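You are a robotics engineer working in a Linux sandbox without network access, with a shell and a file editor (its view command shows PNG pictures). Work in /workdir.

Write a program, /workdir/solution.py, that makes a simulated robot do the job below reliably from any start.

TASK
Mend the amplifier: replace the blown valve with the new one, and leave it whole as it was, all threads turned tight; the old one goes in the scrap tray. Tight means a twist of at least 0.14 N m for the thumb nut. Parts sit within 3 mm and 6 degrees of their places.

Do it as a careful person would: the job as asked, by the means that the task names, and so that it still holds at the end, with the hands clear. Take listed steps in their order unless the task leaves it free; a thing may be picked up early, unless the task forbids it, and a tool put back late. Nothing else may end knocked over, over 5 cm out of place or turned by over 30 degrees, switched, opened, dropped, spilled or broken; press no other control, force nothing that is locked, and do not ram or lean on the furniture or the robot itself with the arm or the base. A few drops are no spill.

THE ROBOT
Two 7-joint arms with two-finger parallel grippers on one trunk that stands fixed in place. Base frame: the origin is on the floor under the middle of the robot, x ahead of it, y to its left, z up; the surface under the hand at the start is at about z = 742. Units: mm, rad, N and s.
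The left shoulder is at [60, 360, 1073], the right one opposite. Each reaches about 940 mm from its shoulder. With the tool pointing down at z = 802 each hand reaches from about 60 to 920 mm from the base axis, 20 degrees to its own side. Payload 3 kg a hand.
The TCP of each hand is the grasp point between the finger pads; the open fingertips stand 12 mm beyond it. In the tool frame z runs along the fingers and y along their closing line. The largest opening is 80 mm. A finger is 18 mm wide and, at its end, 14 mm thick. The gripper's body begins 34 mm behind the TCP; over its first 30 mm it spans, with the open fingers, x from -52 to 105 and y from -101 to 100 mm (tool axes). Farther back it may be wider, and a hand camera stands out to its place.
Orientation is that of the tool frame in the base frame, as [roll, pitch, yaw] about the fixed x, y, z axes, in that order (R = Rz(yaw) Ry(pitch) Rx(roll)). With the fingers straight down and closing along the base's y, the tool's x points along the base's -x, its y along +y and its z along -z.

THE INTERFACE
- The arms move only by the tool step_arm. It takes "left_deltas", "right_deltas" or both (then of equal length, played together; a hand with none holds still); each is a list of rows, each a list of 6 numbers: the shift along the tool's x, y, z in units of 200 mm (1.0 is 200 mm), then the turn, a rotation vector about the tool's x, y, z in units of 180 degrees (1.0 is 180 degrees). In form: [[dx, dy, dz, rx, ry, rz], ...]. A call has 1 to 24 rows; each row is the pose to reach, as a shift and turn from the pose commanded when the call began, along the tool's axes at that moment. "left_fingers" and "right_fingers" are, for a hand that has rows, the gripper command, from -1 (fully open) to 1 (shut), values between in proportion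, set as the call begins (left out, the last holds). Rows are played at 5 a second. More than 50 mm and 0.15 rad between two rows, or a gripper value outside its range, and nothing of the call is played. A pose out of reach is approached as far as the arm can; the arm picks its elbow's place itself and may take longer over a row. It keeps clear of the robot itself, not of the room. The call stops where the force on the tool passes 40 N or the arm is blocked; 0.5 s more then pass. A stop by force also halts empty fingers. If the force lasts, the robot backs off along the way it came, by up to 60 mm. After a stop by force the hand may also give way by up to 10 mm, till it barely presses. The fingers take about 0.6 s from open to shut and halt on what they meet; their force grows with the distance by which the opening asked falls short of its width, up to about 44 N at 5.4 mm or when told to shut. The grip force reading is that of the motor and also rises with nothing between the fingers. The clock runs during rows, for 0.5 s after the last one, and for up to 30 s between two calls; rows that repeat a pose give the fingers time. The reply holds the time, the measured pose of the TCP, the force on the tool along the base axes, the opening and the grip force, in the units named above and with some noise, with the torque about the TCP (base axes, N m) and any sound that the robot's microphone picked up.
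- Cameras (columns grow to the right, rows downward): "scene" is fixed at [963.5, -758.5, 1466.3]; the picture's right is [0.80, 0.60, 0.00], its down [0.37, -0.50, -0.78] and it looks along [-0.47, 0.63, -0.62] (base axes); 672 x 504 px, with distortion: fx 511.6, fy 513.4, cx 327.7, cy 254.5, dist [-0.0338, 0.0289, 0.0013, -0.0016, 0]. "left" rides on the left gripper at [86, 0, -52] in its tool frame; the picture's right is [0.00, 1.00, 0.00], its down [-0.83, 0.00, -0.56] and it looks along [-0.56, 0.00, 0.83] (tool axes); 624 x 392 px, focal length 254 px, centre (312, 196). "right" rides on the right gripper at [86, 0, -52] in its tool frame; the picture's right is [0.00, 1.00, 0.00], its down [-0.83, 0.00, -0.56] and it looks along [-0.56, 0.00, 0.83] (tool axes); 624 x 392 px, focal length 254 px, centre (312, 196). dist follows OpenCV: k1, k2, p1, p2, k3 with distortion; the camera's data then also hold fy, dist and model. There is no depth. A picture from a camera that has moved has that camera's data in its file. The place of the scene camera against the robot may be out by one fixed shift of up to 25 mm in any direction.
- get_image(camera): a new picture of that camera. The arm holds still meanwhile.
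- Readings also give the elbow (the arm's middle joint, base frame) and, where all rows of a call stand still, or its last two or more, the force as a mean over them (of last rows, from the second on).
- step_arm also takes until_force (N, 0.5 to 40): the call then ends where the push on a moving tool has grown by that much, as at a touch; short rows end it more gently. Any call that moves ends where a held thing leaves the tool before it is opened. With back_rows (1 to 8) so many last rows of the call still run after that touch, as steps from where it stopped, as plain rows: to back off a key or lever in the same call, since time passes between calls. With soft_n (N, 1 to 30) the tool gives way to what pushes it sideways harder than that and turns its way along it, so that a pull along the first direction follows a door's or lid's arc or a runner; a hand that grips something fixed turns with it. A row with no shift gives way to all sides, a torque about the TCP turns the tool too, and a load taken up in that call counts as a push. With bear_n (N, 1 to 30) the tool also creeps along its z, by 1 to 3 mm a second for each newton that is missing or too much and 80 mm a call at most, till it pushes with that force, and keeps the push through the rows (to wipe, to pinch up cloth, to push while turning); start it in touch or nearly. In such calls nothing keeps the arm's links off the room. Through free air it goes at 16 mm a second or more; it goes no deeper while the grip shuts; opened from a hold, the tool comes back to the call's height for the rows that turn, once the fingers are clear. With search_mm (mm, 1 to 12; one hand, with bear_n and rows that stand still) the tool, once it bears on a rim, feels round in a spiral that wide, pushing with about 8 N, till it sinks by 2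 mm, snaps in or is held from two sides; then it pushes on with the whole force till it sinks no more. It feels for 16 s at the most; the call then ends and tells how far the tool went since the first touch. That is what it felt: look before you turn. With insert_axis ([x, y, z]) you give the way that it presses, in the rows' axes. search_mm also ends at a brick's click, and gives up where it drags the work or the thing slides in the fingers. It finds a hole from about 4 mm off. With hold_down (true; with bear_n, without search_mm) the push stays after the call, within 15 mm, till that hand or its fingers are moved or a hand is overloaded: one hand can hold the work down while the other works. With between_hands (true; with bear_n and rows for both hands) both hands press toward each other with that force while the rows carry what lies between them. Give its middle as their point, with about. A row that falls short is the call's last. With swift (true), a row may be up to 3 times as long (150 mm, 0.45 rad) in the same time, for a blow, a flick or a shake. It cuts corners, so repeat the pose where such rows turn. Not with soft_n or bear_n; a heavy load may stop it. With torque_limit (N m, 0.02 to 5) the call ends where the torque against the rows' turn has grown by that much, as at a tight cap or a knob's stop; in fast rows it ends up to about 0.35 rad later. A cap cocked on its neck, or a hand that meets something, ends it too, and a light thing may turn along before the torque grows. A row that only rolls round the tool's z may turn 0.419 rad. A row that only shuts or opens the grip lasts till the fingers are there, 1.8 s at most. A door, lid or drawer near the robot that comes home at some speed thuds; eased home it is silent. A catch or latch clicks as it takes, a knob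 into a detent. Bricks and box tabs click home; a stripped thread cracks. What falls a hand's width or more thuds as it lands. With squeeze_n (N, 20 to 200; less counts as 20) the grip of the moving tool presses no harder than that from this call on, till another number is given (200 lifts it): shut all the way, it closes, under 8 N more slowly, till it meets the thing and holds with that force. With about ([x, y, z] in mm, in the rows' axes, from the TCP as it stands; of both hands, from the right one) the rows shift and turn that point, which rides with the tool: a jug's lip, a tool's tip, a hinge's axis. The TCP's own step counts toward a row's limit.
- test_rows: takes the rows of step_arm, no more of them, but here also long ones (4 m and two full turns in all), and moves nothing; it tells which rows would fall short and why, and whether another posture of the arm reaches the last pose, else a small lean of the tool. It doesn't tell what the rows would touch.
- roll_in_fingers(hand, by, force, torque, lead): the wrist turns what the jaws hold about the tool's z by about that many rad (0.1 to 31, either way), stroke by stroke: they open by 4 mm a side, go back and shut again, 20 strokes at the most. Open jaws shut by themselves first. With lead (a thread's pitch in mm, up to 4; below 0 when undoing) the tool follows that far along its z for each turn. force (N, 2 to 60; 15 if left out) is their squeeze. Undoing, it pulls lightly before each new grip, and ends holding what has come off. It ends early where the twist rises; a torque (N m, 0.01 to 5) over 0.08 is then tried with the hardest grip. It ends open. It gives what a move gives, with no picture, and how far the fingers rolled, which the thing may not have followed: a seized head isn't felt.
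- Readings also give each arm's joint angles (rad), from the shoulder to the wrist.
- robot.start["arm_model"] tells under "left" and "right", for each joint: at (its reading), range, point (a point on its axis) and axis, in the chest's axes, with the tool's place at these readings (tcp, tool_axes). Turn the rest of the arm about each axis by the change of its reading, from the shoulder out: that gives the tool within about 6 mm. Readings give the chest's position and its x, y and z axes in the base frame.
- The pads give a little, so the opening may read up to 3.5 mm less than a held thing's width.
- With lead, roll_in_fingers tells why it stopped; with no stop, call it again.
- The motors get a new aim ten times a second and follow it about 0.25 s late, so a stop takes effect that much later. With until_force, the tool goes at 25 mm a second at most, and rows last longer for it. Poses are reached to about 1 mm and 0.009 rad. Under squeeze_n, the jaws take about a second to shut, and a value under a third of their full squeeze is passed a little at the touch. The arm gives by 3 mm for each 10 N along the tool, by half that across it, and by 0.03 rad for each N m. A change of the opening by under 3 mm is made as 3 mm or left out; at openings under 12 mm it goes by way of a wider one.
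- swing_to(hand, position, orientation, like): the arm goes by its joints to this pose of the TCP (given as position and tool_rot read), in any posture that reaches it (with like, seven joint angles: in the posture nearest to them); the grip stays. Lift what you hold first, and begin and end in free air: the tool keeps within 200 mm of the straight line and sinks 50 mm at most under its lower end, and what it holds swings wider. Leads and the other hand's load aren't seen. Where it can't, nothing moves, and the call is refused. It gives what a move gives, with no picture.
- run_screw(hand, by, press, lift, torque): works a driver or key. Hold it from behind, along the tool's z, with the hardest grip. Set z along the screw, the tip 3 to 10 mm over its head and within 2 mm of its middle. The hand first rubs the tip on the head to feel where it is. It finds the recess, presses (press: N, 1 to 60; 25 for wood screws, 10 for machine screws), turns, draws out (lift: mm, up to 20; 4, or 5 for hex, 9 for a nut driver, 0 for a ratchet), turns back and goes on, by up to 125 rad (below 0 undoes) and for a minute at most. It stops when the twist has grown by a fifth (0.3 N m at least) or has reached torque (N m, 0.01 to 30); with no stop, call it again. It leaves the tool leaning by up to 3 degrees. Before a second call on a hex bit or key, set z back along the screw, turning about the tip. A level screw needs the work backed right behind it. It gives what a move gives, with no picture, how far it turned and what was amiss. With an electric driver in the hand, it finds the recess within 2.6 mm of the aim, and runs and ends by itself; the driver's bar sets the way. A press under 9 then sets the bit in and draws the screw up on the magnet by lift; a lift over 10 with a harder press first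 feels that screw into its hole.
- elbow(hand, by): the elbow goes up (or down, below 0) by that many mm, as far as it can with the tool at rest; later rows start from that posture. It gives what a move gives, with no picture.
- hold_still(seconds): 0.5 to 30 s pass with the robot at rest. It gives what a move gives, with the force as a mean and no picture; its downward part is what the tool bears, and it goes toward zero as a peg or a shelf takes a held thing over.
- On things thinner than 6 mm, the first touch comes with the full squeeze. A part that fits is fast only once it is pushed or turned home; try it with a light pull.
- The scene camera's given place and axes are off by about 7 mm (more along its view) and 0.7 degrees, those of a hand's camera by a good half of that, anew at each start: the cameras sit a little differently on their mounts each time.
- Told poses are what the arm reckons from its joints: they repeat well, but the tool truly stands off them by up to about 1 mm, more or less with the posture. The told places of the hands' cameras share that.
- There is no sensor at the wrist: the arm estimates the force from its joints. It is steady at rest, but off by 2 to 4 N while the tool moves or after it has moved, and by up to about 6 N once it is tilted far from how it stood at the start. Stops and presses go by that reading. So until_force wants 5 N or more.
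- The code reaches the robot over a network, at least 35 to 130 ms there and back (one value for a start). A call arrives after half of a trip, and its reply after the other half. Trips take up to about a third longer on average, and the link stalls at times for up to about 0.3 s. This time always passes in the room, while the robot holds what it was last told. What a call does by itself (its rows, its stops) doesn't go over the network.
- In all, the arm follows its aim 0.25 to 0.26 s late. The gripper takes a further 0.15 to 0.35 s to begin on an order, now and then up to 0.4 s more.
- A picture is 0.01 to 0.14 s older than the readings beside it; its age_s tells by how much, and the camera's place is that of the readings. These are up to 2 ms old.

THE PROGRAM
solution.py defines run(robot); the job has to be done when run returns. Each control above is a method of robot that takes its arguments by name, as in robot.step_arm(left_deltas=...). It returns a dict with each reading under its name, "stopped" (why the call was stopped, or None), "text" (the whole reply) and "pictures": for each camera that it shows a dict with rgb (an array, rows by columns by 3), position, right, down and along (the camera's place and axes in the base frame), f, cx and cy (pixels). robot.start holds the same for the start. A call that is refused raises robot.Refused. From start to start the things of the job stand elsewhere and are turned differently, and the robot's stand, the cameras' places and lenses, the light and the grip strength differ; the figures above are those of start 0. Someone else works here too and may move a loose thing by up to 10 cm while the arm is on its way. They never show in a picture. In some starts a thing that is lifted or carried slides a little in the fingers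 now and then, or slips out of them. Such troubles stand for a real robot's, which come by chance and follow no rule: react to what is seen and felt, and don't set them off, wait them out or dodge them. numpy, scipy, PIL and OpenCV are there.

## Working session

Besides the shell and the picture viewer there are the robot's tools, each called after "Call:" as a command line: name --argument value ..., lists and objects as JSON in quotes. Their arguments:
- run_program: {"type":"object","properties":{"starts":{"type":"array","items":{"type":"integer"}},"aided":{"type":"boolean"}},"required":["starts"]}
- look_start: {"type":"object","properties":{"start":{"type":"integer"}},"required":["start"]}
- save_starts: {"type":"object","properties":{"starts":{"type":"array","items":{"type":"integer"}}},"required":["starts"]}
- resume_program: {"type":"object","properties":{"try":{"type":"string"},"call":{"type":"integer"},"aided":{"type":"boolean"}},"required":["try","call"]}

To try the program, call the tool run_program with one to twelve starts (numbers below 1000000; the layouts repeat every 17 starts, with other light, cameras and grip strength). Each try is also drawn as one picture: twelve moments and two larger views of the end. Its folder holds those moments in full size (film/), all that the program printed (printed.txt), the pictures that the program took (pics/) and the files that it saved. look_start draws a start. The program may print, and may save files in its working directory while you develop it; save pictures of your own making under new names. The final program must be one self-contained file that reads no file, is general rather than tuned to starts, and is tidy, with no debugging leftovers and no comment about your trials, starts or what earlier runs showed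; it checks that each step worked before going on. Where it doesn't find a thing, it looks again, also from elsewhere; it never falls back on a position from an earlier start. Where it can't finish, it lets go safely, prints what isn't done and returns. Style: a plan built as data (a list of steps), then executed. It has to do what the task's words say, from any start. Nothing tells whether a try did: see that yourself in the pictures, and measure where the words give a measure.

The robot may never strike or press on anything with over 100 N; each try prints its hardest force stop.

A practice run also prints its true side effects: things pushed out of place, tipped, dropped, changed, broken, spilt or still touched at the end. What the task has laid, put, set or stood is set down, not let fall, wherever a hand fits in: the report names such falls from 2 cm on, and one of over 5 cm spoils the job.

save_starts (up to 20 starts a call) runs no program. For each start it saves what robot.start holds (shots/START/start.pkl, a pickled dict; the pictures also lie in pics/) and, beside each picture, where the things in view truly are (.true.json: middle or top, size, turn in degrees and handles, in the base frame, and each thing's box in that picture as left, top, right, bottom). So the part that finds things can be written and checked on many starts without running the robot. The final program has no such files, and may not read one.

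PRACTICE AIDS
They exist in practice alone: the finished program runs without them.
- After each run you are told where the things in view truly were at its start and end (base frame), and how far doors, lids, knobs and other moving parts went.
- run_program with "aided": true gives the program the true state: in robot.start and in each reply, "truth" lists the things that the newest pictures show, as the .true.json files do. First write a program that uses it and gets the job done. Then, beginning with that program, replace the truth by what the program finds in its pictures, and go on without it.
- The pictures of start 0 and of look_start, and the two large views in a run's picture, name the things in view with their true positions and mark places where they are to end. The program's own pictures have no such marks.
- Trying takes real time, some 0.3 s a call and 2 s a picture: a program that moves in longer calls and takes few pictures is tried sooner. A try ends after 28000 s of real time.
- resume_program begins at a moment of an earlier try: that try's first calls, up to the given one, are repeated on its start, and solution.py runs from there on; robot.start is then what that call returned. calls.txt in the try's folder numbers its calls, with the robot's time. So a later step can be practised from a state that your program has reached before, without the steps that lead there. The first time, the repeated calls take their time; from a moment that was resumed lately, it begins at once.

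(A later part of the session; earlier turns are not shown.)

```bash
cd /workdir; cat src/c_arm.py src/d_grips.py
```

```text
# ---------------------------------------------------------------------------------------------------- the arms

CLEAR = 1000.0  # at this height of the TCP, whatever it carries passes over the amplifier
NUT_CLEAR = 925.0  # and at this one, a thumb nut
LEAFLETS = 700.0  # beyond this x, tall things stand beside the amplifier
MEETING = np.array([500.0, 0.0, 1030.0])  # where a part's middle is when it changes hands


class Arm:
    """One arm with its gripper and camera. point and axes are the pose that it was last told to take."""

    def __init__(self, robot, name):
        start, model = robot.start, robot.start["arm_model"][name]
        self.robot, self.name, self.side = robot, name, 1 if name == "left" else -1
        self.reply = start
        self.point, self.axes = self.measured()
        self.shoulder = np.array(start["chest position"]) + np.array(model["point"][1]) @ np.array(start["chest axes"])
        self.roll_range = model["range"][6]
        self.held = self.grip = None  # the part that it carries, and how
        self.gain = 1.0
        self.fix = fit_pads(self.in_tool_frame(start["pictures"][name]))

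    def reading(self, name):
        return self.reply[f"{self.name}_{name}"]

    def measured(self):
        axes = Rotation.from_euler("xyz", self.reading("tool_rot")).as_matrix()
        return np.array(self.reading("position"), float), axes

    def yaw(self):
        return bearing(self.axes[:, 1]) - math.pi / 2

    def points_down(self):
        return self.axes[2, 2] < -0.4

    def elbow_aside(self):
        """How far the elbow has wandered from above the arm's line. With a load it is left as it is."""
        return 0.0 if self.held else abs(self.reading("joint angles")[2])

    def heard(self, sound):
        return any("heard" in line and sound in line for line in self.reply["text"].splitlines())

    def in_tool_frame(self, picture):
        point, axes = self.measured()
        turned = {key: np.asarray(picture[key]) @ axes for key in ("right", "down", "along")}
        return dict(picture, position=(picture["position"] - point) @ axes, **turned)

    def look(self):
        self.rest()
        return View(self.robot.get_image(camera=self.name)["pictures"][self.name], self.fix, self.gain)

    def rest(self, seconds=0.6):
        self.reply = self.robot.hold_still(seconds=seconds)
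        self.check_hold()

    # -- what the arm can reach

    def azimuth(self, point):
        return bearing(point - self.shoulder)

    def reaches(self, point, axes, margin=4.0):
        """Whether the wrist, 207 mm behind the TCP and 88 mm aside, comes within the arm's length of the shoulder."""
        way = self.shoulder - point + 207 * axes[:, 2]
        along = way @ axes[:, 2]
        return math.hypot(along, norm(way - along * axes[:, 2]) - 88) <= 719.4 - margin

    def drawn_in(self, point, axes, margin=4.0):
        while not self.reaches(point, axes, margin):
            point = point - heading(self.azimuth(point))
        return point

    def roll_room(self, point, yaw):
        """How far the last joint is from its nearer stop with the fingers down at this yaw."""
        low, high = self.roll_range
        return (high - low) / 2 - abs(wrap(self.side * (yaw - self.azimuth(point)) - (low + high) / 2))

    def can_take(self, point, axes):
        """Ask the robot whether the arm gets to this pose from where it is."""
        poses = self.line(point, axes, 40.0)
        rows = self.rows(poses[::-math.ceil(len(poses) / 12)][::-1])
        return "every row is in reach" in self.robot.test_rows(**{f"{self.name}_deltas": rows})["text"]

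    # -- moves

    def rows(self, poses):
        return [np.r_[(point - self.point) @ self.axes / 200, turn_of(self.axes.T @ axes) / math.pi].tolist()
                for point, axes in poses]

    def play(self, poses, opening=None, **options):
        """Go through the poses. Gives True if a push or a twist that was asked for ended the move."""
        if opening is not None:
            options[f"{self.name}_fingers"] = 1 - opening / 40
        for first in range(0, len(poses), 24):
            batch = poses[first:first + 24]
            self.reply = self.robot.step_arm(**{f"{self.name}_deltas": self.rows(batch)}, **options)
            stopped = self.reply["stopped"]
            if stopped and "row's line" in stopped:
                point, axes = batch[min(int(re.search(r"row (\d+)", stopped).group(1)), len(batch)) - 1]
                way = point - self.point
                share = np.clip((self.measured()[0] - self.point) @ way / max(way @ way, 1e-9), 0, 1)
                self.point, self.axes = self.point + way * share, self.axes @ turn(turn_of(self.axes.T @ axes) * share)
            else:
                self.point, self.axes = self.measured() if stopped else batch[-1]
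            self.check_hold(stopped or "")
            if stopped and options.keys() & {"until_force", "torque_limit"}:
                return True
            if stopped:
                raise Trouble(f"the {self.name} hand was {stopped}")
        return False

    def check_hold(self, stopped=""):
        if self.held and (self.reading("grip_width") < self.grip.width - 6 or "left the tool" in stopped):
            part = self.leave(LOST)
            raise Trouble(f"the {part.kind.name} slipped out of the {self.name} hand")

    def line(self, point, axes, pace):
        """The poses on a straight way, pace mm apart, rolling the way that the last joint allows."""
        normal = np.cross(self.axes[:, 2], axes[:, 2])
        tilt = unit(normal) * math.atan2(norm(normal), self.axes[:, 2] @ axes[:, 2])
        roll = turn_of((turn(tilt) @ self.axes).T @ axes)[2]
        if abs(roll) > 0.5:
            swing = self.azimuth(point) - self.azimuth(self.point)
            joint = self.reading("joint angles")[6] - self.side * (roll + swing)
            roll += self.side * math.tau * round((joint - np.mean(self.roll_range)) / math.tau)
        only_rolls = norm(point - self.point) < 1 and norm(tilt) < 1e-3
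        count = math.ceil(max(1e-6, norm(point - self.point) / pace,
                              math.hypot(norm(tilt), roll) / (0.33 if only_rolls else 0.13)))
        return [(self.point + (point - self.point) * t, turn(tilt * t) @ self.axes @ turn(Z * roll * t))
                for t in np.arange(1, count + 1) / count]

    def move(self, point, axes=None, pace=40.0, **options):
        return self.play(self.line(point, self.axes if axes is None else axes, pace), **options)

    def shift(self, way, pace=10.0, **options):
        return self.move(self.point + way, pace=pace, **options)

    def feel(self, way, forces=(8.0, 10.0)):
        """Shift slowly. Gives whether something pushes back with each of the forces: a single reading may err."""
        goal = self.point + way
        return all(self.move(goal, pace=max(2.0, norm(goal - self.point) / 24), until_force=force) for force in forces)

    def lower(self, z):
        """Go straight down till something bears the tool, at most a little past z. Gives how far above z it ends."""
        for force in (6.0, 8.0):
            self.feel(Z * (z - 7 - self.point[2]), [force])
            above = self.measured()[0][2] - z
            if above < 3:
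                break
        return above

    def rise(self, z, pace=12.0):
        """Go straight up as far as the arm's length allows, and inwards from there."""
        if z > self.point[2] + 0.5:
            heights = np.linspace(self.point[2], z, math.ceil((z - self.point[2]) / pace) + 2)[1:]
            self.play([(self.drawn_in(level(self.point, height), self.axes, 1.0), self.axes) for height in heights])

    def settle(self, point, axes=None, pace=25.0):
        """Go to point, in free air, and take out what the arm falls short of it by."""
        self.move(point, axes, pace)
        for _ in range(3):
            self.rest()
            off = point - self.measured()[0]
            if norm(off * FLAT) < 0.35 or norm(off) > 5:
                return
            self.shift(off)

    def travel(self, point, axes, high=CLEAR):
        """Rise to high, cross the bench and come down. A small turn on the spot is made at once."""
        pace = 30.0 if self.held else 45.0
        if norm((point - self.point) * FLAT) > 15 or norm(turn_of(self.axes.T @ axes)) > 0.3:
            self.rise(high, pace)
            start, end = self.point, self.drawn_in(level(point, max(high, point[2])), axes)
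            if abs(start[1] - end[1]) > 150:
                for stop in (start, end):
                    if stop[0] > LEAFLETS + 30:
                        self.move(stop - X * (stop[0] - LEAFLETS), pace=pace)
            self.move(end, axes, pace)
        if norm(point - self.point) + norm(self.axes - axes).max() > 1e-3:
            self.move(point, axes, pace)

    def withdraw(self):
        """Go to the arm's own side, high up and out of the other arm's way."""
        home = np.array([380.0, 470.0 * self.side, 1100.0])
        if self.points_down():
            self.travel(home, down(0.0))
        else:
            self.move(home, down(0.0))
        if self.elbow_aside() > 0.4:
            self.reply = self.robot.swing_to(hand=self.name, position=home.tolist(), orientation=[math.pi, 0, math.pi],
                                             like=[0, -0.7, 0, 2.6, 0, 1.2, -0.3])

    # -- the gripper

    def open(self, opening):
        self.play([(self.point, self.axes)], opening)

    def shut(self, width, force):
        """Shut the fingers. Gives whether they hold something of about this width."""
        self.play([(self.point, self.axes)], 0, squeeze_n=force)
        return width - 3.5 < self.reading("grip_width") < width + 1.5

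    def hold(self, part, grip):
        """From now on each move checks that the part is still in the fingers."""
        self.held, self.grip, part.state = part, grip, HELD

    def take(self, part, grip):
        if not self.shut(grip.width, GENTLE if part.kind is NUT else FIRM):
            raise Trouble(f"the {self.name} hand missed the {part.kind.name}")
        self.hold(part, grip)

    def leave(self, state):
        """Note that the part is no longer carried, and where it is. Gives the part."""
        part, self.held = self.held, None
        part.state, part.place = state, self.grip.place(*self.measured())
        return part

    def release(self, state, spare=10):
        self.leave(state)
        self.open(self.grip.width + spare)

    def back_off(self):
        """Get clear after a trouble, the way that the fingers went in."""
        if not self.held:
            self.open(min(max(self.reading("grip_width") + 14, 40), 80))
        if self.points_down():
            self.rise(min(self.point[2] + 100, CLEAR))
        elif not self.held and norm(self.point - MEETING) < 75:
            self.shift(-70 * self.axes[:, 2], 20.0)
# ---------------------------------------------------------------------------------------------------- grips

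GENTLE, FIRM, HARDEST = 25, 30, 200
LEANS = np.radians([-42, 30])  # how far the hand can lean either way with its fingertips on the bench
PITCH, THREAD, TIGHT = 1.0, 6.0, 0.15
STROKES = np.radians([(0, 75), (8, 60), (12, 50), (16, 45), (20, 40), (24, 35)])  # lean, half of the stroke


class Grip(namedtuple("Grip", "middle axis width")):
    """How a part lies in the fingers: its middle and the way to its top, in the tool frame."""

    def crosswise(self):
        return abs(self.axis[2]) < 0.7

    def end(self):
        """1 if the fingers are nearer to the part's top, -1 if to its foot."""
        return -np.sign(self.middle @ self.axis)

    def passable(self):
        """Whether the other end of a valve or of the cage stands out straight, for the other hand to take."""
        return abs(self.axis[2]) > 0.99 or (abs(self.axis[0]) > 0.99 and self.middle[0] < -15)

    def lean(self):
        """The lean of the hand at which the part is upright."""
        return math.atan2(-self.axis[0], -self.axis[2])

    def place(self, point, axes):
        axis = axes @ self.axis
        if abs(axis[2]) < 0.7:
            return Place(point + axes @ self.middle, bearing(axis), LYING)
        return Place(point + axes @ self.middle, bearing(axes[:, 1]))


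def rod_width(kind, along):
    return CAGE_WIDTH if kind is CAGE else 2 * (BASE_RADIUS if along < 0 else GLASS_RADIUS)


def end_grip(kind, end=1, crosswise=False):
    """The usual grip on the top (1) or the foot (-1) of a valve or of the cage."""
    if crosswise:
        return Grip(2 * Z - 19 * X, end * X, rod_width(kind, end))
    return Grip((37 if kind is CAGE else 27) * Z, -end * Z, rod_width(kind, end))


def nut_grip(lean):
    """The grip that has the grooves of the pads on the nut's axis, and the fingertips just above its foot."""
    axis = Z @ down(0.0, lean)
    return Grip(7 * Z - 2 * axis, axis, NUT_WIDTH)


def nut_holds(place, lean):
    """Ways to take a nut, as (point, axes, width, cost). A nut that has fallen over is righted by leaning the hand."""
    yaws = place.yaw + np.radians(range(0, 360, 90 if place.tilt == LYING else 15))
    for yaw, lean in itertools.product(yaws, [lean, *LEANS, *np.radians([-30, -15, 0, 15])]):
        axes = down(yaw, lean)
        if abs(place.axis() @ axes[:, 1]) > 0.7:
            yield place.point - 7 * axes[:, 2], axes, NUT_HEIGHT, 16.0
        else:
            upright = Grip(None, place.axis() @ axes, NUT_WIDTH).lean()
            left_over = abs(upright - np.clip(upright, *LEANS))
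            yield place.point + 2 * place.axis() - 7 * axes[:, 2], axes, NUT_WIDTH, 10 * left_over


def rod_holds(kind, place):
    """Ways to take a valve or the cage, as (point, axes, width, cost): from the top if it stands, else crosswise."""
    axis = place.axis()
    if place.tilt == UPRIGHT:
        grip = end_grip(kind)
        for side, cost in ((-1, 0.0), (1, 20.0)):
            yield place.point + Z * grip.middle[2], down(place.yaw + side * math.pi / 2), grip.width, cost
        return
    options = ([-30], [1], [0]) if kind is CAGE else ([-28, -24, -19, -12, 8, 19, 24, 29], [1, -1], [0, -0.45, 0.45])
    for along, facing, lean, roll in itertools.product(*options, np.radians(range(-24, 25, 6))):
        ahead = -np.sign(along) * facing * axis
        axes = turn(axis * roll) @ down(bearing(ahead), math.asin(ahead[2]) + lean)
        yield (place.point + axis * along - 2 * axes[:, 2], axes, rod_width(kind, along),
               abs(abs(along) - 19) / 10 + 5 * abs(lean) + 6 * abs(roll))


def fingertips(opening):
    """Points on the ends of the open fingers, in the tool frame."""
    return np.array([[x, side * (opening / 2 + y), z] for x in (-9, 0, 9) for y, z in ((1, 12), (7, 12), (14, 12))
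                     for side in (1, -1)])


# Points on the outside of the gripper's body, of its camera and of the wrist, in the tool frame.
HAND = np.array([[x, y, z] for x, z in ((-27, -35), (0, -35), (27, -35), (-33, -95), (33, -95))
                 for y in np.linspace(-102, 102, 13)]
                + [[x, y, z] for x, z in ((-53, -44), (-53, -90), (75, -44), (106, -60)) for y in (-22, 0, 22)]
                + [radius * heading(k * math.pi / 6) + z * Z for radius, z in ((90, -125), (55, -200))
                   for k in range(12)])


def rest_pose(kind, grip, spot):
    """The pose, at the yaw of spot, in which the part or the fingertips touch the surface at spot."""
    lying = kind is not NUT and grip.crosswise()
    axes = down(spot.yaw, np.clip(wrap(2 * grip.lean() - math.pi) / 2 if lying else grip.lean(), *LEANS))
    point = spot.point + Z * half_sizes(kind, LYING if lying else UPRIGHT)[2] - axes @ grip.middle
    return level(point, max(point[2], spot.point[2] - (fingertips(0) @ axes[2]).min())), axes


class Thread:
    """The strokes that turn the nut on one post. The hand leans where the post is too far away to stand over it."""

    def __init__(self, arm, top):
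        self.arm, self.top, self.yaw = arm, top, arm.azimuth(top)
        for self.lean, self.half in STROKES:
            if all(arm.reaches(*self.pose(side * self.half, NUT_TOP + 20 - top[2])) for side in (1, -1)):
                return
        raise Trouble("a thumb nut is out of reach")

    def pose(self, angle, above=0.0):
        axes = down(self.yaw + angle, self.lean)
        return self.top + Z * (above - NUT_HEIGHT / 2) - axes @ nut_grip(self.lean).middle, axes

    def sweep(self, way, rise=0.0, **options):
        """Swing the hand to an end of the stroke; way is 1 for anticlockwise. Gives whether a twist stopped it."""
        start = wrap(self.arm.yaw() - self.yaw)
        swing = way * self.half - start
        shares = np.linspace(0, 1, math.ceil(abs(swing) / (0.14 if self.lean or options else 0.33)) + 1)
        stopped = self.arm.play([self.pose(start + swing * t, rise * t) for t in shares], **options)
        self.top = self.top + Z * rise
        return stopped

    def shut(self, force):
        if not self.arm.shut(NUT_WIDTH, force):
            raise Trouble("the fingers missed the thumb nut")
        self.centre()

    def centre(self):
        """Follow the nut where it pulls the hand aside, so that the strokes do not shove the amplifier."""
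        pulled, across = self.arm.measured()[0] - self.arm.point, self.arm.axes[:, 1]
        self.top = self.top + 0.4 * across * (pulled @ across)

    def stroke(self, way):
        """One stroke with the nut in the fingers, following the pitch. Gives its angle."""
        top = np.clip(self.top[2] + way * PITCH * self.half / math.pi, NUT_TOP, NUT_TOP + 2 * THREAD)
        self.sweep(way, top - self.top[2])
        self.centre()
        return 2 * self.half

    def go_back(self, way):
        """Let go of the nut and get ready for the next stroke."""
        self.arm.open(34)
        self.sweep(-way)

    def is_free(self):
        """Pull lightly: a nut that is off its thread comes along."""
        arm, aim, before = self.arm, self.arm.point, self.arm.measured()[0][2]
        arm.play([(level(aim, before + 3.5), arm.axes)] * 2)
        free = arm.measured()[0][2] - before > 1.7
        if not free:
            arm.move(aim)
        return free
```

```bash
cd /workdir; cat src/e_work.py
```

```text
# ---------------------------------------------------------------------------------------------------- loose parts

class Part:
    """A loose thing. place is where its middle was last seen, left or lost; fitted, its blocks on the amplifier."""

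    def __init__(self, kind, state=LOST, fitted=()):
        self.kind, self.state, self.fitted = kind, state, fitted
        self.place = None

    def block(self):
        half = half_sizes(self.kind, self.place.tilt)
        return Block(self.place(Z * half[2]), self.place.yaw, half[:2])


class Nut(Part):
    """The thumb nut of one post; turns is how far it is from tight."""

    def __init__(self, post):
        super().__init__(NUT, FITTED, [(post + Z * NUT_TOP, NUT.half[:2])])
        self.post, self.turns = post, 0.0


Hold = namedtuple("Hold", "cost arm point axes grip")


class Workplace:
    """What is known of the bench, and the ways to find, take, hand over and put down any loose part on it."""

    def __init__(self, robot):
        self.left, self.right = Arm(robot, "left"), Arm(robot, "right")
        self.arm = None  # the arm that works at the amplifier
        self.bench = self.amp = None
        self.parts = []
        self.bad_holds, self.bad_spots = [], []

    def partner(self, arm):
        return self.right if arm is self.left else self.left

    def holder(self):
        return next((arm for arm in (self.left, self.right) if arm.held), None)

    def use(self, arm):
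        """Make room for arm, and have it point down."""
        self.partner(arm).withdraw()
        if not arm.points_down():
            arm.move(*self.meeting_pose(arm, end_grip(NEW_VALVE)))
            arm.move(level(MEETING + Y * arm.side * 100, 1080), down(0.0))
        elif arm.elbow_aside() > 1.2:
            arm.withdraw()
        return arm

    # -- room

    def blocks(self):
        """All that is known to stand on the bench, the amplifier's chassis first."""
        fitted = [block for part in self.parts if part.state == FITTED for block in part.fitted]
        return self.amp.blocks(AMP_BLOCKS + fitted) + [part.block() for part in self.parts if part.state == RESTING]

    def floor(self, points, margin=0.0):
        """The height of the bench, or of what is known to stand on it, at these points."""
        tops = [np.where(block.depth(points) > -margin, block.point[2], 0) for block in self.blocks()]
        return np.max(tops + [self.bench.height(points)], 0)

    def is_clear(self, points, margin):
        return np.all((points[..., 2] > self.floor(points, margin)) & self.bench.before_leaflets(points))

    def doubts(self, points, views):
        """How many of the points the views do not show to be in free air."""
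        return np.sum(~self.bench.empty(points, views) & (self.floor(points) == self.bench.height(points)))

    # -- finding a part

    def arm_for(self, point):
        return min((self.left, self.right), key=lambda arm: norm(point - arm.shoulder) - 80 * (arm is self.arm))

    def view_of(self, point, aside, heights, arm=None):
        """A picture of point from the first of these heights at which the hand has room."""
        arm = self.use(arm or self.arm_for(point))
        axes = down(arm.azimuth(point) + aside)
        for z in (z for z in heights if z > point[2] + 60):
            stand = level(point + axes[:, 0] * (0.6 * (z + 52 - point[2]) - 86), z)
            stand = arm.drawn_in(np.maximum(stand, [280, -800, 0]), axes)
            if self.is_clear(stand + np.r_[HAND, fingertips(40)] @ axes.T - 20 * Z, 20):
                break
        arm.travel(stand, axes)
        return arm.look()

    def sightings(self, view, kind):
        """Places in a view where such a part may be, with their scores."""
        view, cell = copy.deepcopy(view), 3.0
        for block in self.blocks()[kind is not CAGE:]:
            view.blank(kind.material, block.corners(4))
        height = half_sizes(kind, kind.stances[0][0])[2]
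        points = grid(level(view.point + view.axes[:, 2] * 250, MAT + height), 480, cell)
        seen = view.shows(kind.material, points) * self.bench.before_leaflets(points) * (points[..., 0] > 270)
        found = []
        for peak in peaks(seen.astype(np.float32), min(kind.room * 0.6, 40) / cell, 8):
            ray = np.array([view.slide(points[peak], z) for z in np.arange(NUT_TOP + height, TABLE, -2)])
            point = ray[np.argmax(ray[:, 2] <= self.floor(ray) + height)]
            found.append(fit_part([view], kind, point, self.floor(point)))
        return [(place, score) for place, score in found if score > 0.45]

    def guesses(self, part, arm):
        """Where a lost part may be, round its last place and then further off. Spots that were bare count more."""
        last = level((part.place or self.bench.mat).point, TABLE)
        rest = sorted(([x, y, TABLE] for x in (430, 680) for y in range(-600, 601, 300)), key=lambda p: norm(p - last))
        for group in [[(last, aside) for aside in (0.0, -1.2, 1.2)]] + [[(np.array(point), 0.0)] for point in rest]:
            views = [self.view_of(point, aside, [1080], arm) for point, aside in group]
            found = [(place, score + 0.25 * self.bench.was_bare(place))
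                     for view in views for place, score in self.sightings(view, part.kind)]
            yield from (place for place, _ in sorted(found, key=lambda fit: -fit[1])[:4])

    def examine(self, part, guess, raised, arm=None, kind=None):
        """Look at a place from three sides. If the part is there, note how it rests and give the views."""
        kind, floor = kind or part.kind, self.floor(guess.point)
        top = level(guess.point, floor + 2 * half_sizes(kind, guess.tilt)[2])
        views = [self.view_of(top, aside, [880, 930, CLEAR, 1060], arm) for aside in (-1.2, 0.0, 1.2)]
        place, score = fit_loose(views, kind, top, floor, raised)
        if score < 0.7:
            return None
        if kind is CAGE and place.tilt == UPRIGHT:  # of its two like ends, keep to the one that was known
            place = Place(place.point, part.place.yaw + wrap(2 * (place.yaw - part.place.yaw)) / 2)
        elif kind not in (NUT, CAGE) and place.tilt == LYING:
            place = self.bench.lay(place)
        part.place = place
        return views

    def find(self, part, arm=None):
        """Find a part, where it was left or else anywhere on the bench. Gives close views of it."""
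        left_there, part.state, tried = part.state == RESTING, LOST, []
        views = self.examine(part, part.place, [0], arm) if left_there else None
        guesses = self.guesses(part, arm)
        while not views:
            guess = next((guess for guess in guesses if all(guess.apart(point) > 15 for point in tried)), None)
            if guess is None:
                raise Trouble(f"I cannot find the {part.kind.name}")
            tried.append(guess.point)
            views = self.examine(part, guess, [0] if self.bench.was_bare(guess) else [0, 4, 8, 14, 22], arm)
        return views

    # -- taking a part

    def rate(self, part, hold, views, suits):
        """The arms that can take a hold without meeting anything known, each with what speaks against it."""
        point, axes, width, cost = hold
        tips, place = fingertips(width + 16) @ axes.T, part.place
        support = place.point[2] - half_sizes(part.kind, place.tilt)[2]
        lift = max(0.0, (np.maximum(self.floor(point + tips, 2), support) + 1.5 - (point + tips)[:, 2]).max())
        point = point + Z * lift
        outline = point + np.r_[tips, HAND @ axes.T]
        if lift > 7.5 or not self.is_clear(np.r_[outline, outline - 25 * axes[:, 2]], 2):
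            return
        grip = Grip((place.point - point) @ axes, place.axis() @ axes, width)
        cost += 0.3 * lift + self.doubts(point + tips - 5 * axes[:, 2], views)
        cost += 0.5 * self.doubts(outline[len(tips):], views + self.bench.views)
        cost += sum(8 * math.exp(-norm(point - bad.point) / 20 - norm(axes - bad.axes).max()) for bad in self.bad_holds)
        for arm in (self.left, self.right):
            yaw = bearing(axes[:, 1]) - math.pi / 2
            if arm.reaches(point, axes) and arm.roll_room(point, yaw) > 0.1:
                strain = norm(point - arm.shoulder) / 400 + 0.3 * abs(wrap(yaw - arm.azimuth(point)))
                yield Hold(cost + strain + 8 * (not suits(arm, grip)), arm, point, axes, grip)

    def pick(self, part, holds, views, suits):
        """Take the part up by the hold that suits best and leaves the hand the most room."""
        rated = sorted((rated for hold in holds for rated in self.rate(part, hold, views, suits)), key=lambda h: h.cost)
        hold = next((hold for hold in rated[:40] if self.use(hold.arm).can_take(hold.point, hold.axes)), None)
        if hold is None:
            raise Trouble(f"the hand has no room beside the {part.kind.name}")
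        self.bad_holds.append(hold)
        self.grasp(hold.arm, part, hold.point, hold.axes, hold.grip)
        self.bad_holds.pop()
        hold.arm.rise(hold.point[2] + 30, 6.0)

    def grasp(self, arm, part, point, axes, grip):
        """Come down on a part by feel, and shut the fingers on it."""
        arm.open(grip.width + 16)
        near = point - 25 * axes[:, 2]
        arm.travel(arm.drawn_in(level(near, max(near[2] + 20, TALLEST + 20)), axes, 1.0), axes)
        if not arm.feel(near - arm.point):
            arm.settle(near)
            arm.feel(25 * axes[:, 2])
        if norm(arm.measured()[0] - point) > 5:
            raise Trouble(f"the fingers met something on their way to the {part.kind.name}")
        arm.take(part, grip)

    def fetch(self, part, take_up, suits):
        """Get the part into a grip that suits. Where it lies badly for that, move it to a bare spot first."""
        for _ in range(8):
            if not self.holder():
                take_up()
            if suits(self.holder(), self.holder().grip):
                return
            self.put_aside()
        raise Trouble(f"I cannot get a good grip on the {part.kind.name}")

    # -- putting a part down

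    def has_room(self, arm, spot):
        """Whether the hand and the part have room where the part rests on spot."""
        kind, grip = arm.held.kind, arm.grip
        point, axes = rest_pose(kind, grip, spot)
        place = grip.place(point, axes)
        x, y, z = half_sizes(kind, place.tilt)
        outline = np.r_[point + np.r_[fingertips(grip.width + 16) - 5 * Z, HAND] @ axes.T,
                        place(list(itertools.product((-x - 8, x + 8), (-y - 8, 0, y + 8), [z / 2])))]
        return (arm.roll_room(point, spot.yaw) > 0.25 and arm.reaches(point, axes) and self.is_clear(outline, 10)
                and self.doubts(outline, self.bench.views) == 0)

    def parking(self, arm, near):
        """A bare spot for what arm holds, near this place and away from the other parts; its yaw is the hand's."""
        kind, points = arm.held.kind, self.bench.points[::3, ::3]
        even, bare = (room[::3, ::3] - kind.room for room in self.bench.room())
        bare = np.min([bare] + [-block.depth(points) - kind.room for block in self.amp.blocks(AMP_BLOCKS)], 0)
        cost = near.apart(points) + 8 * np.maximum(15 - even, 0) + 4 * np.maximum(40 - bare, 0)
        usable = (even >= 0) & (bare >= 12) & (points[..., 0] > 300) & (points[..., 0] < LEAFLETS - 30)
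        for user in (arm, self.arm if kind in (NUT, CAGE) else arm):
            usable &= (norm((points - user.shoulder) * FLAT) < 770) & (points[..., 1] * user.side > -200)
        for spot in self.bad_spots:
            usable &= spot.apart(points) > 2 * kind.room
        for other in self.parts:
            if other.state == RESTING:
                gap, kinds = other.place.apart(points) - kind.room - other.kind.room, (kind, other.kind)
                wanted = 230 if CAGE in kinds and NUT not in kinds else 50  # the cage stands in the hand's way
                usable &= gap > 20
                cost += 3 * np.maximum(wanted - gap, 0) + 10 * np.maximum(wanted / 2 - gap, 0)
        asides = [0, -30, 30, -60, 60, -90, 90] if kind in (NUT, CAGE) else [-90, 90]  # a valve is left with both ends free
        for point in points[usable][np.argsort(cost[usable])]:
            for aside in np.radians(asides):
                spot = Place(level(point, self.bench.height(point)), arm.azimuth(point) + aside)
                if self.has_room(arm, spot):
                    return spot
        raise Trouble(f"I see no bare spot for the {kind.name}")

    def set_down(self, arm, spot, high=CLEAR):
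        point, axes = rest_pose(arm.held.kind, arm.grip, spot)
        arm.travel(point + Z * 32, axes, high)
        if arm.lower(point[2]) > 9:
            self.bad_spots.append(spot)
            raise Trouble(f"the {arm.held.kind.name} met something before it was down")
        arm.release(RESTING)
        arm.rise(point[2] + 60)

    def put_aside(self, high=CLEAR):
        """Put what is held on a bare spot nearby: the cage standing, a valve lying."""
        arm = self.holder()
        if arm.held.kind is not NUT and arm.grip.crosswise() == (arm.held.kind is CAGE):
            arm = self.hand_over(not arm.grip.crosswise())
        self.set_down(self.use(arm), self.parking(arm, Place(arm.point)), high)

    # -- handing a part over

    def meeting_pose(self, arm, grip, roll=0.0, back=0.0):
        """The pose that has the part at the meeting place, its free end towards the other arm; or back mm short."""
        if grip.crosswise():
            axes = down(-arm.side * math.pi / 2)
        else:
            axes = np.array([-X, -Z * arm.side, -Y * arm.side]).T @ turn(Z * roll)
        return MEETING - axes @ (grip.middle + Z * back), axes

    def come_to_meeting(self, arm, grip, roll=0.0, back=0.0):
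        point, axes = self.meeting_pose(arm, grip, roll, back)
        aside = level(MEETING + Y * arm.side * 220, max(point[2], 1060))
        straight = self.meeting_pose(arm, end_grip(NEW_VALVE))[1]
        if arm.points_down() and not (grip.crosswise() and norm((arm.point - point) * FLAT) < 10):
            arm.travel(aside, axes if grip.crosswise() else down(0.0))
            arm.move(aside, axes if grip.crosswise() else straight)
        elif grip.crosswise() and not arm.points_down():
            for turned in (straight, down(0.0), axes):
                arm.move(aside, turned)
        if grip.crosswise():
            arm.move(level(point, aside[2]))
        arm.settle(point, axes, 40.0)

    def hand_over(self, crosswise=False, giver_roll=0.0, taker_roll=0.0):
        """The other hand takes the free end of the valve or of the cage. Gives that arm."""
        giver = self.holder()
        part, taker = giver.held, self.partner(giver)
        grip = end_grip(part.kind, -giver.grip.end(), crosswise)
        self.come_to_meeting(giver, giver.grip, giver_roll)
        taker.open(min(grip.width + 24, 62))
        self.come_to_meeting(taker, grip, taker_roll, 70.0)
        giver.rest()
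        if taker.feel(70 * taker.axes[:, 2]):
            raise Trouble(f"the fingers met the {part.kind.name} on their way round it")
        taker.take(part, grip)
        giver.release(HELD, 18)
        giver.shift(-70 * giver.axes[:, 2], 20.0)
        return taker

    def bring_to(self, arm, crosswise):
        """Hand the valve over till arm has it this way."""
        while not (arm.held and arm.grip.crosswise() == crosswise):
            self.hand_over(crosswise and not arm.held)
```

```bash
cd /workdir; cat src/f_job.py
```

```text
# ---------------------------------------------------------------------------------------------------- the job

NEAR, FAR = 0, 1
ALL_TURNS = THREAD / PITCH * math.tau
NUT_TRIES = [(0, 0), (0, 0), (2, 0), (-2, 0), (0, 2), (0, -2)]
SOCKET_TRIES = [(0, 0), (2.5, 0), (-2.5, 0), (0, 2), (0, -2), (5, 0), (-5, 0)]
CAGE_TRIES = sorted(itertools.product((0, 1.5, -1.5, 3, -3), (0, 1.5, -1.5), (0, 0.02, -0.02)),
                    key=lambda shift: math.hypot(shift[0], abs(shift[1]) + POST * abs(shift[2])))[:21]


class Job(Workplace):
    """The steps of the repair. Each of them can be taken again after a trouble."""

    def __init__(self, robot):
        super().__init__(robot)
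        self.cage, self.tray = Part(CAGE, FITTED, CAGE_BLOCKS), Part(TRAY)
        self.old, self.new = Part(OLD_VALVE, FITTED, VALVE_BLOCKS), Part(NEW_VALVE, LOST, VALVE_BLOCKS)
        self.nuts = self.landmarks = None
        self.cage_home = None  # the hand's first pose on the cage, in the amplifier's frame
        self.key_error = 0.0

    # -- the bench and the amplifier

    def survey(self):
        views = []
        for arm, spots in ((self.right, [(400, -400), (400, -600)]), (self.left, [(380, 470), (450, 100), (640, 130)])):
            for x, y in spots:
                arm.move(np.array([x, y, 1100.0]), down(0.0), 45.0)
                view = arm.look()
                arm.gain = arm.gain * view.balance()
                views.append(View(view.data, arm.fix, arm.gain))
        self.amp = find_amp(views[-1]) or self.search_amp(self.left)
        self.bench = Bench(views, self.amp.blocks(AMP_BLOCKS)[0])
        ends = [self.amp(X * side * POST) for side in (1, -1)]
        self.arm = min((self.left, self.right), key=lambda arm: max(norm((end - arm.shoulder) * FLAT) for end in ends))
        posts = sorted((X * POST, -X * POST), key=lambda post: norm(self.amp(post) - self.arm.shoulder))
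        self.nuts = [Nut(post) for post in posts]
        self.parts = [self.cage, self.tray, self.old, self.new, *self.nuts]
        for part in (self.tray, self.new):
            found = [(place, score) for view in views[:2] for place, score in self.sightings(view, part.kind)
                     if score > 0.6 and self.bench.mat.depth(place.point) > -30]
            if found:
                part.state, part.place = RESTING, best(found)[0]

    def search_amp(self, arm):
        for x, y in ((670, 100), (640, 280), (640, -80), (500, 100)):
            arm.travel(np.array([x, y * arm.side, 1060.0]), down(0.0))
            amp = find_amp(arm.look())
            if amp:
                return amp
        raise Trouble("I cannot find the amplifier")

    def look_at_amp(self):
        """A picture from above the socket with the camera at the front."""
        arm, axes = self.use(self.arm), down(self.amp.yaw + math.pi / 2)
        arm.travel(arm.drawn_in(self.amp(Z * CLEAR), axes), axes)
        return arm.look()

    def measure_amp(self):
        """Measure the amplifier's place and that of the hand's camera together."""
        arm = self.arm
        arm.open(80)
        first = self.look_at_amp()
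        self.amp = find_amp(first) or self.search_amp(arm)
        sightings = []
        for aside in (0.0, -0.7, 0.7):
            axes = down(self.amp.yaw + math.pi / 2 + aside)
            arm.move(arm.drawn_in(self.amp(Z * 940) + axes[:, 0] * 35, axes), axes)
            view = arm.look()
            sightings.append((view.data, amp_sightings(view, self.amp)))
        if sum(len(pairs) for _, pairs in sightings) < 22:
            raise Trouble("I cannot make out the cage")
        self.amp, fix, misfit = fit_amp(sightings, self.amp, arm.fix)
        if misfit > 1.5:
            raise Trouble("the pictures of the amplifier do not agree")
        arm.fix = fix
        self.landmarks = Landmarks(self.look_at_amp(), self.amp)
        before = self.landmarks.follow(View(first.data, fix, arm.gain), self.amp)
        if before is None or norm(before.point - self.amp.point) > 2.5:
            raise Trouble("the amplifier moved while I measured it")

    def track_amp(self):
        """Find out where the amplifier stands now: it creeps while it is worked on, and somebody may move it."""
        for _ in range(4):
            view = self.look_at_amp()
            amp = self.landmarks.follow(view, self.amp)
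            near = amp is not None and norm(amp.point - self.amp.point) < 4
            self.amp = amp or find_amp(view) or self.search_amp(self.arm)
            if near:
                return view
        raise Trouble("I have lost sight of the amplifier")

    # -- the thumb nuts

    def thread(self, nut):
        """The thread of the nut's post, with the nut at the height that its turns so far give it."""
        return Thread(self.arm, self.amp(nut.post + Z * (NUT_TOP + THREAD * min(nut.turns / ALL_TURNS, 1))))

    def gate(self, nut):
        """The point before its post by which a nut comes and goes, so that it is not carried over the amplifier."""
        return self.amp(nut.post + [0, -100, NUT_CLEAR])

    def nut_on_post(self, nut):
        """Track the amplifier. Gives the top of the nut if it shows upright on its post."""
        view = self.track_amp()
        top, score = fit_nut(view, self.thread(nut).top, 12)
        return top if score > 0.85 and top.tilt == UPRIGHT else None

    def reach_nut(self, nut, way):
        """Bring the open fingers round the nut on its post, ready for a stroke."""
        arm = self.arm
        arm.open(34)
        seen, thread = self.nut_on_post(nut), self.thread(nut)
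        arm.travel(*thread.pose(-way * thread.half, 25))
        arm.settle(arm.point)
        if arm.feel(-Z * 25):
            raise Trouble("the fingers met something beside the thumb nut")
        if not seen and not arm.shut(NUT_WIDTH, GENTLE):
            nut.state, nut.place, nut.turns = LOST, Place(thread.top), ALL_TURNS
            raise Trouble("the thumb nut is not on its post")
        return thread

    def unscrew_nut(self, index):
        nut = self.nuts[index]
        if nut.state != FITTED:
            return
        thread = self.reach_nut(nut, 1)
        while nut.turns < 2 * ALL_TURNS:
            thread.shut(HARDEST if nut.turns < math.pi else GENTLE)
            nut.turns += thread.stroke(1)
            if nut.turns > 0.65 * ALL_TURNS and thread.is_free():
                self.arm.hold(nut, nut_grip(thread.lean))
                nut.turns = ALL_TURNS
                return
            thread.go_back(1)
        raise Trouble("the thumb nut does not come off")

    def suits_nut(self, nut):
        lean = self.thread(nut).lean
        return lambda arm, grip: arm is self.arm and grip.width == NUT_WIDTH and abs(grip.lean() - lean) < 0.01

    def take_nut(self, nut):
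        """Take up a loose nut, from the bench or, if it has fallen back there, from its post."""
        top = self.nut_on_post(nut) if nut.state == LOST else None
        if top:
            thread = self.thread(nut)
            thread.top = thread.top if top.apart(thread.top) < 5 else top.point
            self.grasp(self.arm, nut, *thread.pose(0.0), nut_grip(thread.lean))
            self.arm.shift(Z * 4)
            return
        views = self.find(nut)
        self.pick(nut, nut_holds(nut.place, self.thread(nut).lean), views, self.suits_nut(nut))

    def at_post(self, nut):
        return self.arm.held is nut and Place(self.amp(nut.post)).apart(self.arm.point) < 20

    def park_nut(self, index):
        nut = self.nuts[index]
        if not self.holder():
            self.take_nut(nut)
        if self.at_post(nut):
            self.arm.shift(Z * 5)
            self.arm.move(self.gate(nut), pace=25.0)
        self.put_aside(NUT_CLEAR)

    def start_nut(self, index):
        """Set the nut on its post and turn it till a light pull no longer lifts it."""
        arm, nut = self.arm, self.nuts[index]
        self.track_amp()
        self.fetch(nut, lambda: self.take_nut(nut), self.suits_nut(nut))
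        for x, y in NUT_TRIES:
            thread = self.thread(nut)
            thread.top = thread.top + [x, y, 0]
            point, axes = thread.pose(thread.half, 8)
            arm.travel(level(point, NUT_CLEAR) if self.at_post(nut) else self.gate(nut), axes, NUT_CLEAR)
            arm.settle(point, pace=20.0)
            above = arm.lower(point[2] - 8)
            if abs(above) < 5:
                thread.top = thread.top + Z * (above - 1.2)
                turned = thread.stroke(-1)
                if not thread.is_free():
                    nut.turns = ALL_TURNS - turned
                    arm.release(FITTED, 12)
                    arm.rise(arm.point[2] + 25)
                    return
            arm.rise(NUT_CLEAR)
        self.park_nut(index)
        raise Trouble("the thumb nut does not take the thread")

    def tighten_nut(self, index):
        """Run the nut down. It is tight when it has stood the twist three times running, with the hardest grip."""
        nut, firm = self.nuts[index], 0
        if nut.state != FITTED:
            self.start_nut(index)
        thread = self.reach_nut(nut, -1)
        while nut.turns > 2 * thread.half:
            thread.shut(GENTLE)
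            nut.turns -= thread.stroke(-1)
            thread.go_back(-1)
        for _ in range(15):
            thread.shut(HARDEST)
            firm = firm + 1 if thread.sweep(-1, torque_limit=TIGHT) else 0
            thread.stroke(-1)
            thread.go_back(-1)
            if firm == 3:
                nut.turns = 0.0
                self.arm.rise(self.arm.point[2] + 25)
                return
        raise Trouble("the thumb nut does not get tight")

    # -- the cage

    def cage_in_hand(self):
        view, (point, _) = self.arm.look(), self.arm.measured()
        return fit_held_cage(view, Place(point + Z * (CAGE_HEIGHT / 2 - end_grip(CAGE).middle[2]), self.arm.yaw()))

    def suits_cage(self, arm, grip):
        return arm is self.arm and not grip.crosswise() and arm.points_down()

    def stands_on_amp(self):
        view = self.track_amp()
        return self.cage.state == FITTED or find_dots(view, Place(self.amp(Z * CAGE_TOP), self.amp.yaw), 16)[1] > 0.6

    def take_cage(self):
        arm, grip = self.arm, end_grip(CAGE)
        if self.cage.state == RESTING or not self.stands_on_amp():
            views = self.find(self.cage)
            self.pick(self.cage, rod_holds(CAGE, self.cage.place), views, self.suits_cage)
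            return
        yaw = max((self.amp.yaw, self.amp.yaw + math.pi), key=lambda yaw: arm.roll_room(self.amp.point, yaw))
        point = self.amp(Z * (CAGE_TOP - CAGE_HEIGHT / 2 + grip.middle[2]))
        self.grasp(arm, self.cage, point, down(yaw), grip)
        if self.cage_home is None:
            above, _ = self.cage_in_hand()
            self.cage_home = Place(self.amp.local(arm.measured()[0] + Z * above), yaw - self.amp.yaw)
        arm.rise(point[2] + 15, 4.0)
        arm.rise(CLEAR)

    def park_cage(self):
        if not self.holder():
            self.take_cage()
        self.put_aside()

    def refit_cage(self):
        """Bring the cage back to the very pose that it was taken from, allowing for how it now lies in the fingers."""
        arm = self.arm
        self.track_amp()
        self.fetch(self.cage, self.take_cage, self.suits_cage)
        home = Place(self.amp(self.cage_home.point), self.amp.yaw + self.cage_home.yaw)
        arm.travel(arm.drawn_in(level(home.point, CLEAR), down(home.yaw)), down(home.yaw))
        slid, turned = self.cage_in_hand()
        arm.settle(arm.drawn_in(home(Z * (90 - slid)), arm.axes, 1.0), down(home.yaw - turned), 10.0)
        for up in (60, 18):
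            if arm.feel(arm.drawn_in(home(Z * (up - slid)), arm.axes, 1.0) - arm.point):
                raise Trouble("the cage caught on the valve")
        for along, across, more in CAGE_TRIES:
            arm.settle(home([along, across, 16 - slid]), down(home.yaw - turned + more), 8.0)
            arm.lower(home.point[2] - slid)
            slid, turned = self.cage_in_hand()
            if arm.measured()[0][2] + slid < home.point[2] + 2.5:
                arm.release(FITTED, 20)
                arm.rise(arm.point[2] + 40)
                return
            arm.shift(Z * 6)
        raise Trouble("the cage's strap does not go over the posts")

    # -- the valves

    def take_valve(self, valve, suits):
        """Pull a valve from the socket, or take it up from wherever it stands or lies."""
        arm, grip, views = self.arm, end_grip(valve.kind), None
        if valve.state == FITTED:
            self.track_amp()
            point = self.amp(Z * (SEATED + VALVE_LENGTH / 2 + grip.middle[2]))
            self.grasp(arm, valve, point, down(self.amp.yaw + math.pi / 2), grip)
            arm.rise(point[2] + 30, 3.0)
            arm.move(self.amp([0, -95, point[2] + 60]), pace=25.0)
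            return
        if valve.state == LOST and valve.place and self.amp.apart(valve.place.point) < 40:
            views = self.examine(valve, self.amp, [1.5, 7, 13], arm, valve.kind._replace(stances=[(UPRIGHT, 0)]))
        if views:
            valve.place = Place(valve.place.point, self.amp.yaw + math.pi)
        views = views or self.find(valve)
        self.pick(valve, rod_holds(valve.kind, valve.place), views, suits)

    def find_tray(self, arm=None):
        views = self.find(self.tray, arm)
        self.tray.state = RESTING
        return views

    def is_scrapped(self):
        """Look whether the blown valve, which no hand holds, lies in the scrap tray."""
        self.old.state = LOST
        views, tray = self.find_tray(), self.tray.place
        if np.median([view.shows("on_red", grid(tray.point, (52, 34), 3.0, tray.yaw)).mean() for view in views]) > 0.12:
            self.old.state, self.old.place = RESTING, Place(tray.point + 7 * Z, tray.yaw, LYING)
        return self.old.state == RESTING

    def scrap_valve(self):
        def suits(_, grip):
            return grip.passable()

        if self.old.state in (RESTING, LOST) and self.is_scrapped():
            return
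        self.fetch(self.old, lambda: self.take_valve(self.old, suits), suits)
        arm = self.right
        self.bring_to(arm, crosswise=True)
        self.find_tray(arm)
        tray = self.tray.place
        floor = level(tray.point, self.bench.height(grid(tray.point, 30, 30, tray.yaw)).max() + 3)

        def room(spot):
            point, axes = rest_pose(OLD_VALVE, arm.grip, spot)
            return min(arm.roll_room(point, spot.yaw), 0.5) + 0.3 * self.is_clear(point + HAND @ axes.T, 10)

        self.set_down(arm, max((Place(floor, tray.yaw + more) for more in (0, math.pi)), key=room))
        if not self.is_scrapped():
            raise Trouble("the blown valve does not lie in the scrap tray")

    def stripe_in(self, view):
        """The stripe of the valve in the amplifier's hand, with its roll from the camera's side; or None."""
        point, axes = self.arm.measured()
        stripe = Stripe(view, point + axes[:, 2] * (self.arm.grip.middle[2] + VALVE_LENGTH / 2), -axes[:, 2])
        stripe.roll = bearing(stripe.direction @ axes)
        return stripe if stripe.score > 0.45 else None

    def find_stripe(self):
        """Look for the stripe with the holding hand's camera, and else with the other's while the valve is rolled."""
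        arm, other = self.arm, self.partner(self.arm)
        stripe = self.stripe_in(arm.look())
        if stripe:
            return stripe
        self.come_to_meeting(arm, arm.grip)
        other.open(80)
        self.come_to_meeting(other, end_grip(NEW_VALVE, -1), back=70.0)
        other.shift(60 * other.axes[:, 2], 20.0)
        for roll in (2.1, -2.1, 1.05, -1.05, 0.0):
            arm.move(*self.meeting_pose(arm, arm.grip, roll))
            arm.rest()
            stripe = self.stripe_in(other.look())
            if stripe:
                other.shift(-60 * other.axes[:, 2], 20.0)
                return stripe
        raise Trouble("I cannot find the stripe on the new valve")

    def key_valve(self):
        """Take the valve afresh, with the other hand's help, till it sits right and its stripe faces the camera."""
        arm = self.arm
        for _ in range(3):
            stripe = self.find_stripe()
            if abs(stripe.along) > 5:
                arm.grip = arm.grip._replace(middle=arm.grip.middle - Z * stripe.along)
            if abs(stripe.roll) < 0.45 and abs(arm.grip.middle[2] - end_grip(NEW_VALVE).middle[2]) < 5:
                return
            self.hand_over(giver_roll=-stripe.roll / 2)
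            self.hand_over(taker_roll=stripe.roll / 2)
        raise Trouble("I cannot turn the new valve to its key")

    def plug_valve(self):
        arm = self.arm
        stripe = self.stripe_in(self.track_amp())
        if stripe is None:
            raise Trouble("I cannot find the stripe on the new valve")
        axes = down(self.amp.yaw + math.pi / 2 + stripe.roll - self.key_error)
        point = self.amp(Z * (SEATED + VALVE_LENGTH / 2 + arm.grip.middle[2])) - axes @ (stripe.offset @ arm.axes)
        inward = -heading(arm.azimuth(point))
        for x, y in SOCKET_TRIES:
            arm.settle(point + axes @ [x, y, 0] + Z * 24, axes)
            arm.feel(-Z * 30, [7.0])
            arm.feel(inward * 3 - Z * 30, [22.0])
            if arm.heard("snap"):
                arm.settle(level(point, arm.measured()[0][2]))
                arm.release(FITTED)
                return
            arm.shift(Z * 12)
        raise Trouble("the new valve does not go into the socket")

    def straighten_valve(self):
        """The socket lets the valve lean a little. Take it afresh from straight above, and press it home once more."""
        arm, grip = self.arm, end_grip(NEW_VALVE)
        point = self.amp(Z * (SEATED + VALVE_LENGTH / 2 + grip.middle[2]))
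        arm.settle(point)
        if arm.shut(grip.width, FIRM):
            arm.feel(-Z * 5, [12.0])
            arm.settle(level(point, arm.measured()[0][2]))
        arm.open(grip.width + 15)
        arm.rise(point[2] + 40)

    def fit_valve(self):
        def suits(arm, grip):
            return grip.passable() and (arm is self.arm) == (grip.end() > 0)

        self.fetch(self.new, lambda: self.take_valve(self.new, suits), suits)
        self.bring_to(self.arm, crosswise=False)
        self.key_valve()
        self.plug_valve()
        self.straighten_valve()
        stripe = Stripe(self.arm.look(), self.amp(Z * SEATED), Z)
        off_key = wrap(bearing(stripe.direction) - self.amp.yaw + math.pi / 2)
        if stripe.score > 0.45 and (abs(off_key) > 0.08 or stripe.along > 6):
            self.key_error += np.clip(off_key / 2, -0.07, 0.07)
            raise Trouble("the new valve does not sit true in the socket")

    # -- getting clear

    def back_off(self):
        for arm in sorted((self.left, self.right), key=lambda arm: bool(arm.held)):
            arm.back_off()

    def clear_hands(self):
        if self.holder():
            self.put_aside()
        for arm in (self.left, self.right):
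            arm.withdraw()


Step = namedtuple("Step", "name action arguments", defaults=[()])
PLAN = [
    Step("look over the bench", Job.survey),
    Step("measure the amplifier", Job.measure_amp),
    Step("unscrew the far thumb nut", Job.unscrew_nut, [FAR]),
    Step("put the far thumb nut aside", Job.park_nut, [FAR]),
    Step("unscrew the near thumb nut", Job.unscrew_nut, [NEAR]),
    Step("put the near thumb nut aside", Job.park_nut, [NEAR]),
    Step("put the cage aside", Job.park_cage),
    Step("lay the blown valve in the scrap tray", Job.scrap_valve),
    Step("fit the new valve", Job.fit_valve),
    Step("put the cage back", Job.refit_cage),
    Step("start the near thumb nut", Job.start_nut, [NEAR]),
    Step("screw the near thumb nut tight", Job.tighten_nut, [NEAR]),
    Step("start the far thumb nut", Job.start_nut, [FAR]),
    Step("screw the far thumb nut tight", Job.tighten_nut, [FAR]),
    Step("take the hands clear", Job.clear_hands),
]
ATTEMPTS = 6


def carry_out(step, job, refused):
    """Take a step, and after a trouble take it again. Gives whether it worked."""
    for attempt in range(ATTEMPTS):
        try:
            if attempt:
                job.back_off()
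            step.action(job, *step.arguments)
            return True
        except (Trouble, refused) as trouble:
            print(f"Trouble while I tried to {step.name}: {trouble}.")
    return False


def run(robot):
    job = Job(robot)
    for done, step in enumerate(PLAN):
        if not carry_out(step, job, robot.Refused):
            for last in (Step("get clear", Job.back_off), Step("let go", Job.clear_hands)):
                carry_out(last, job, robot.Refused)
            print("Stopped. Not done: " + "; ".join(left.name for left in PLAN[done:]) + ".")
            return
    print("The amplifier is mended.")
```

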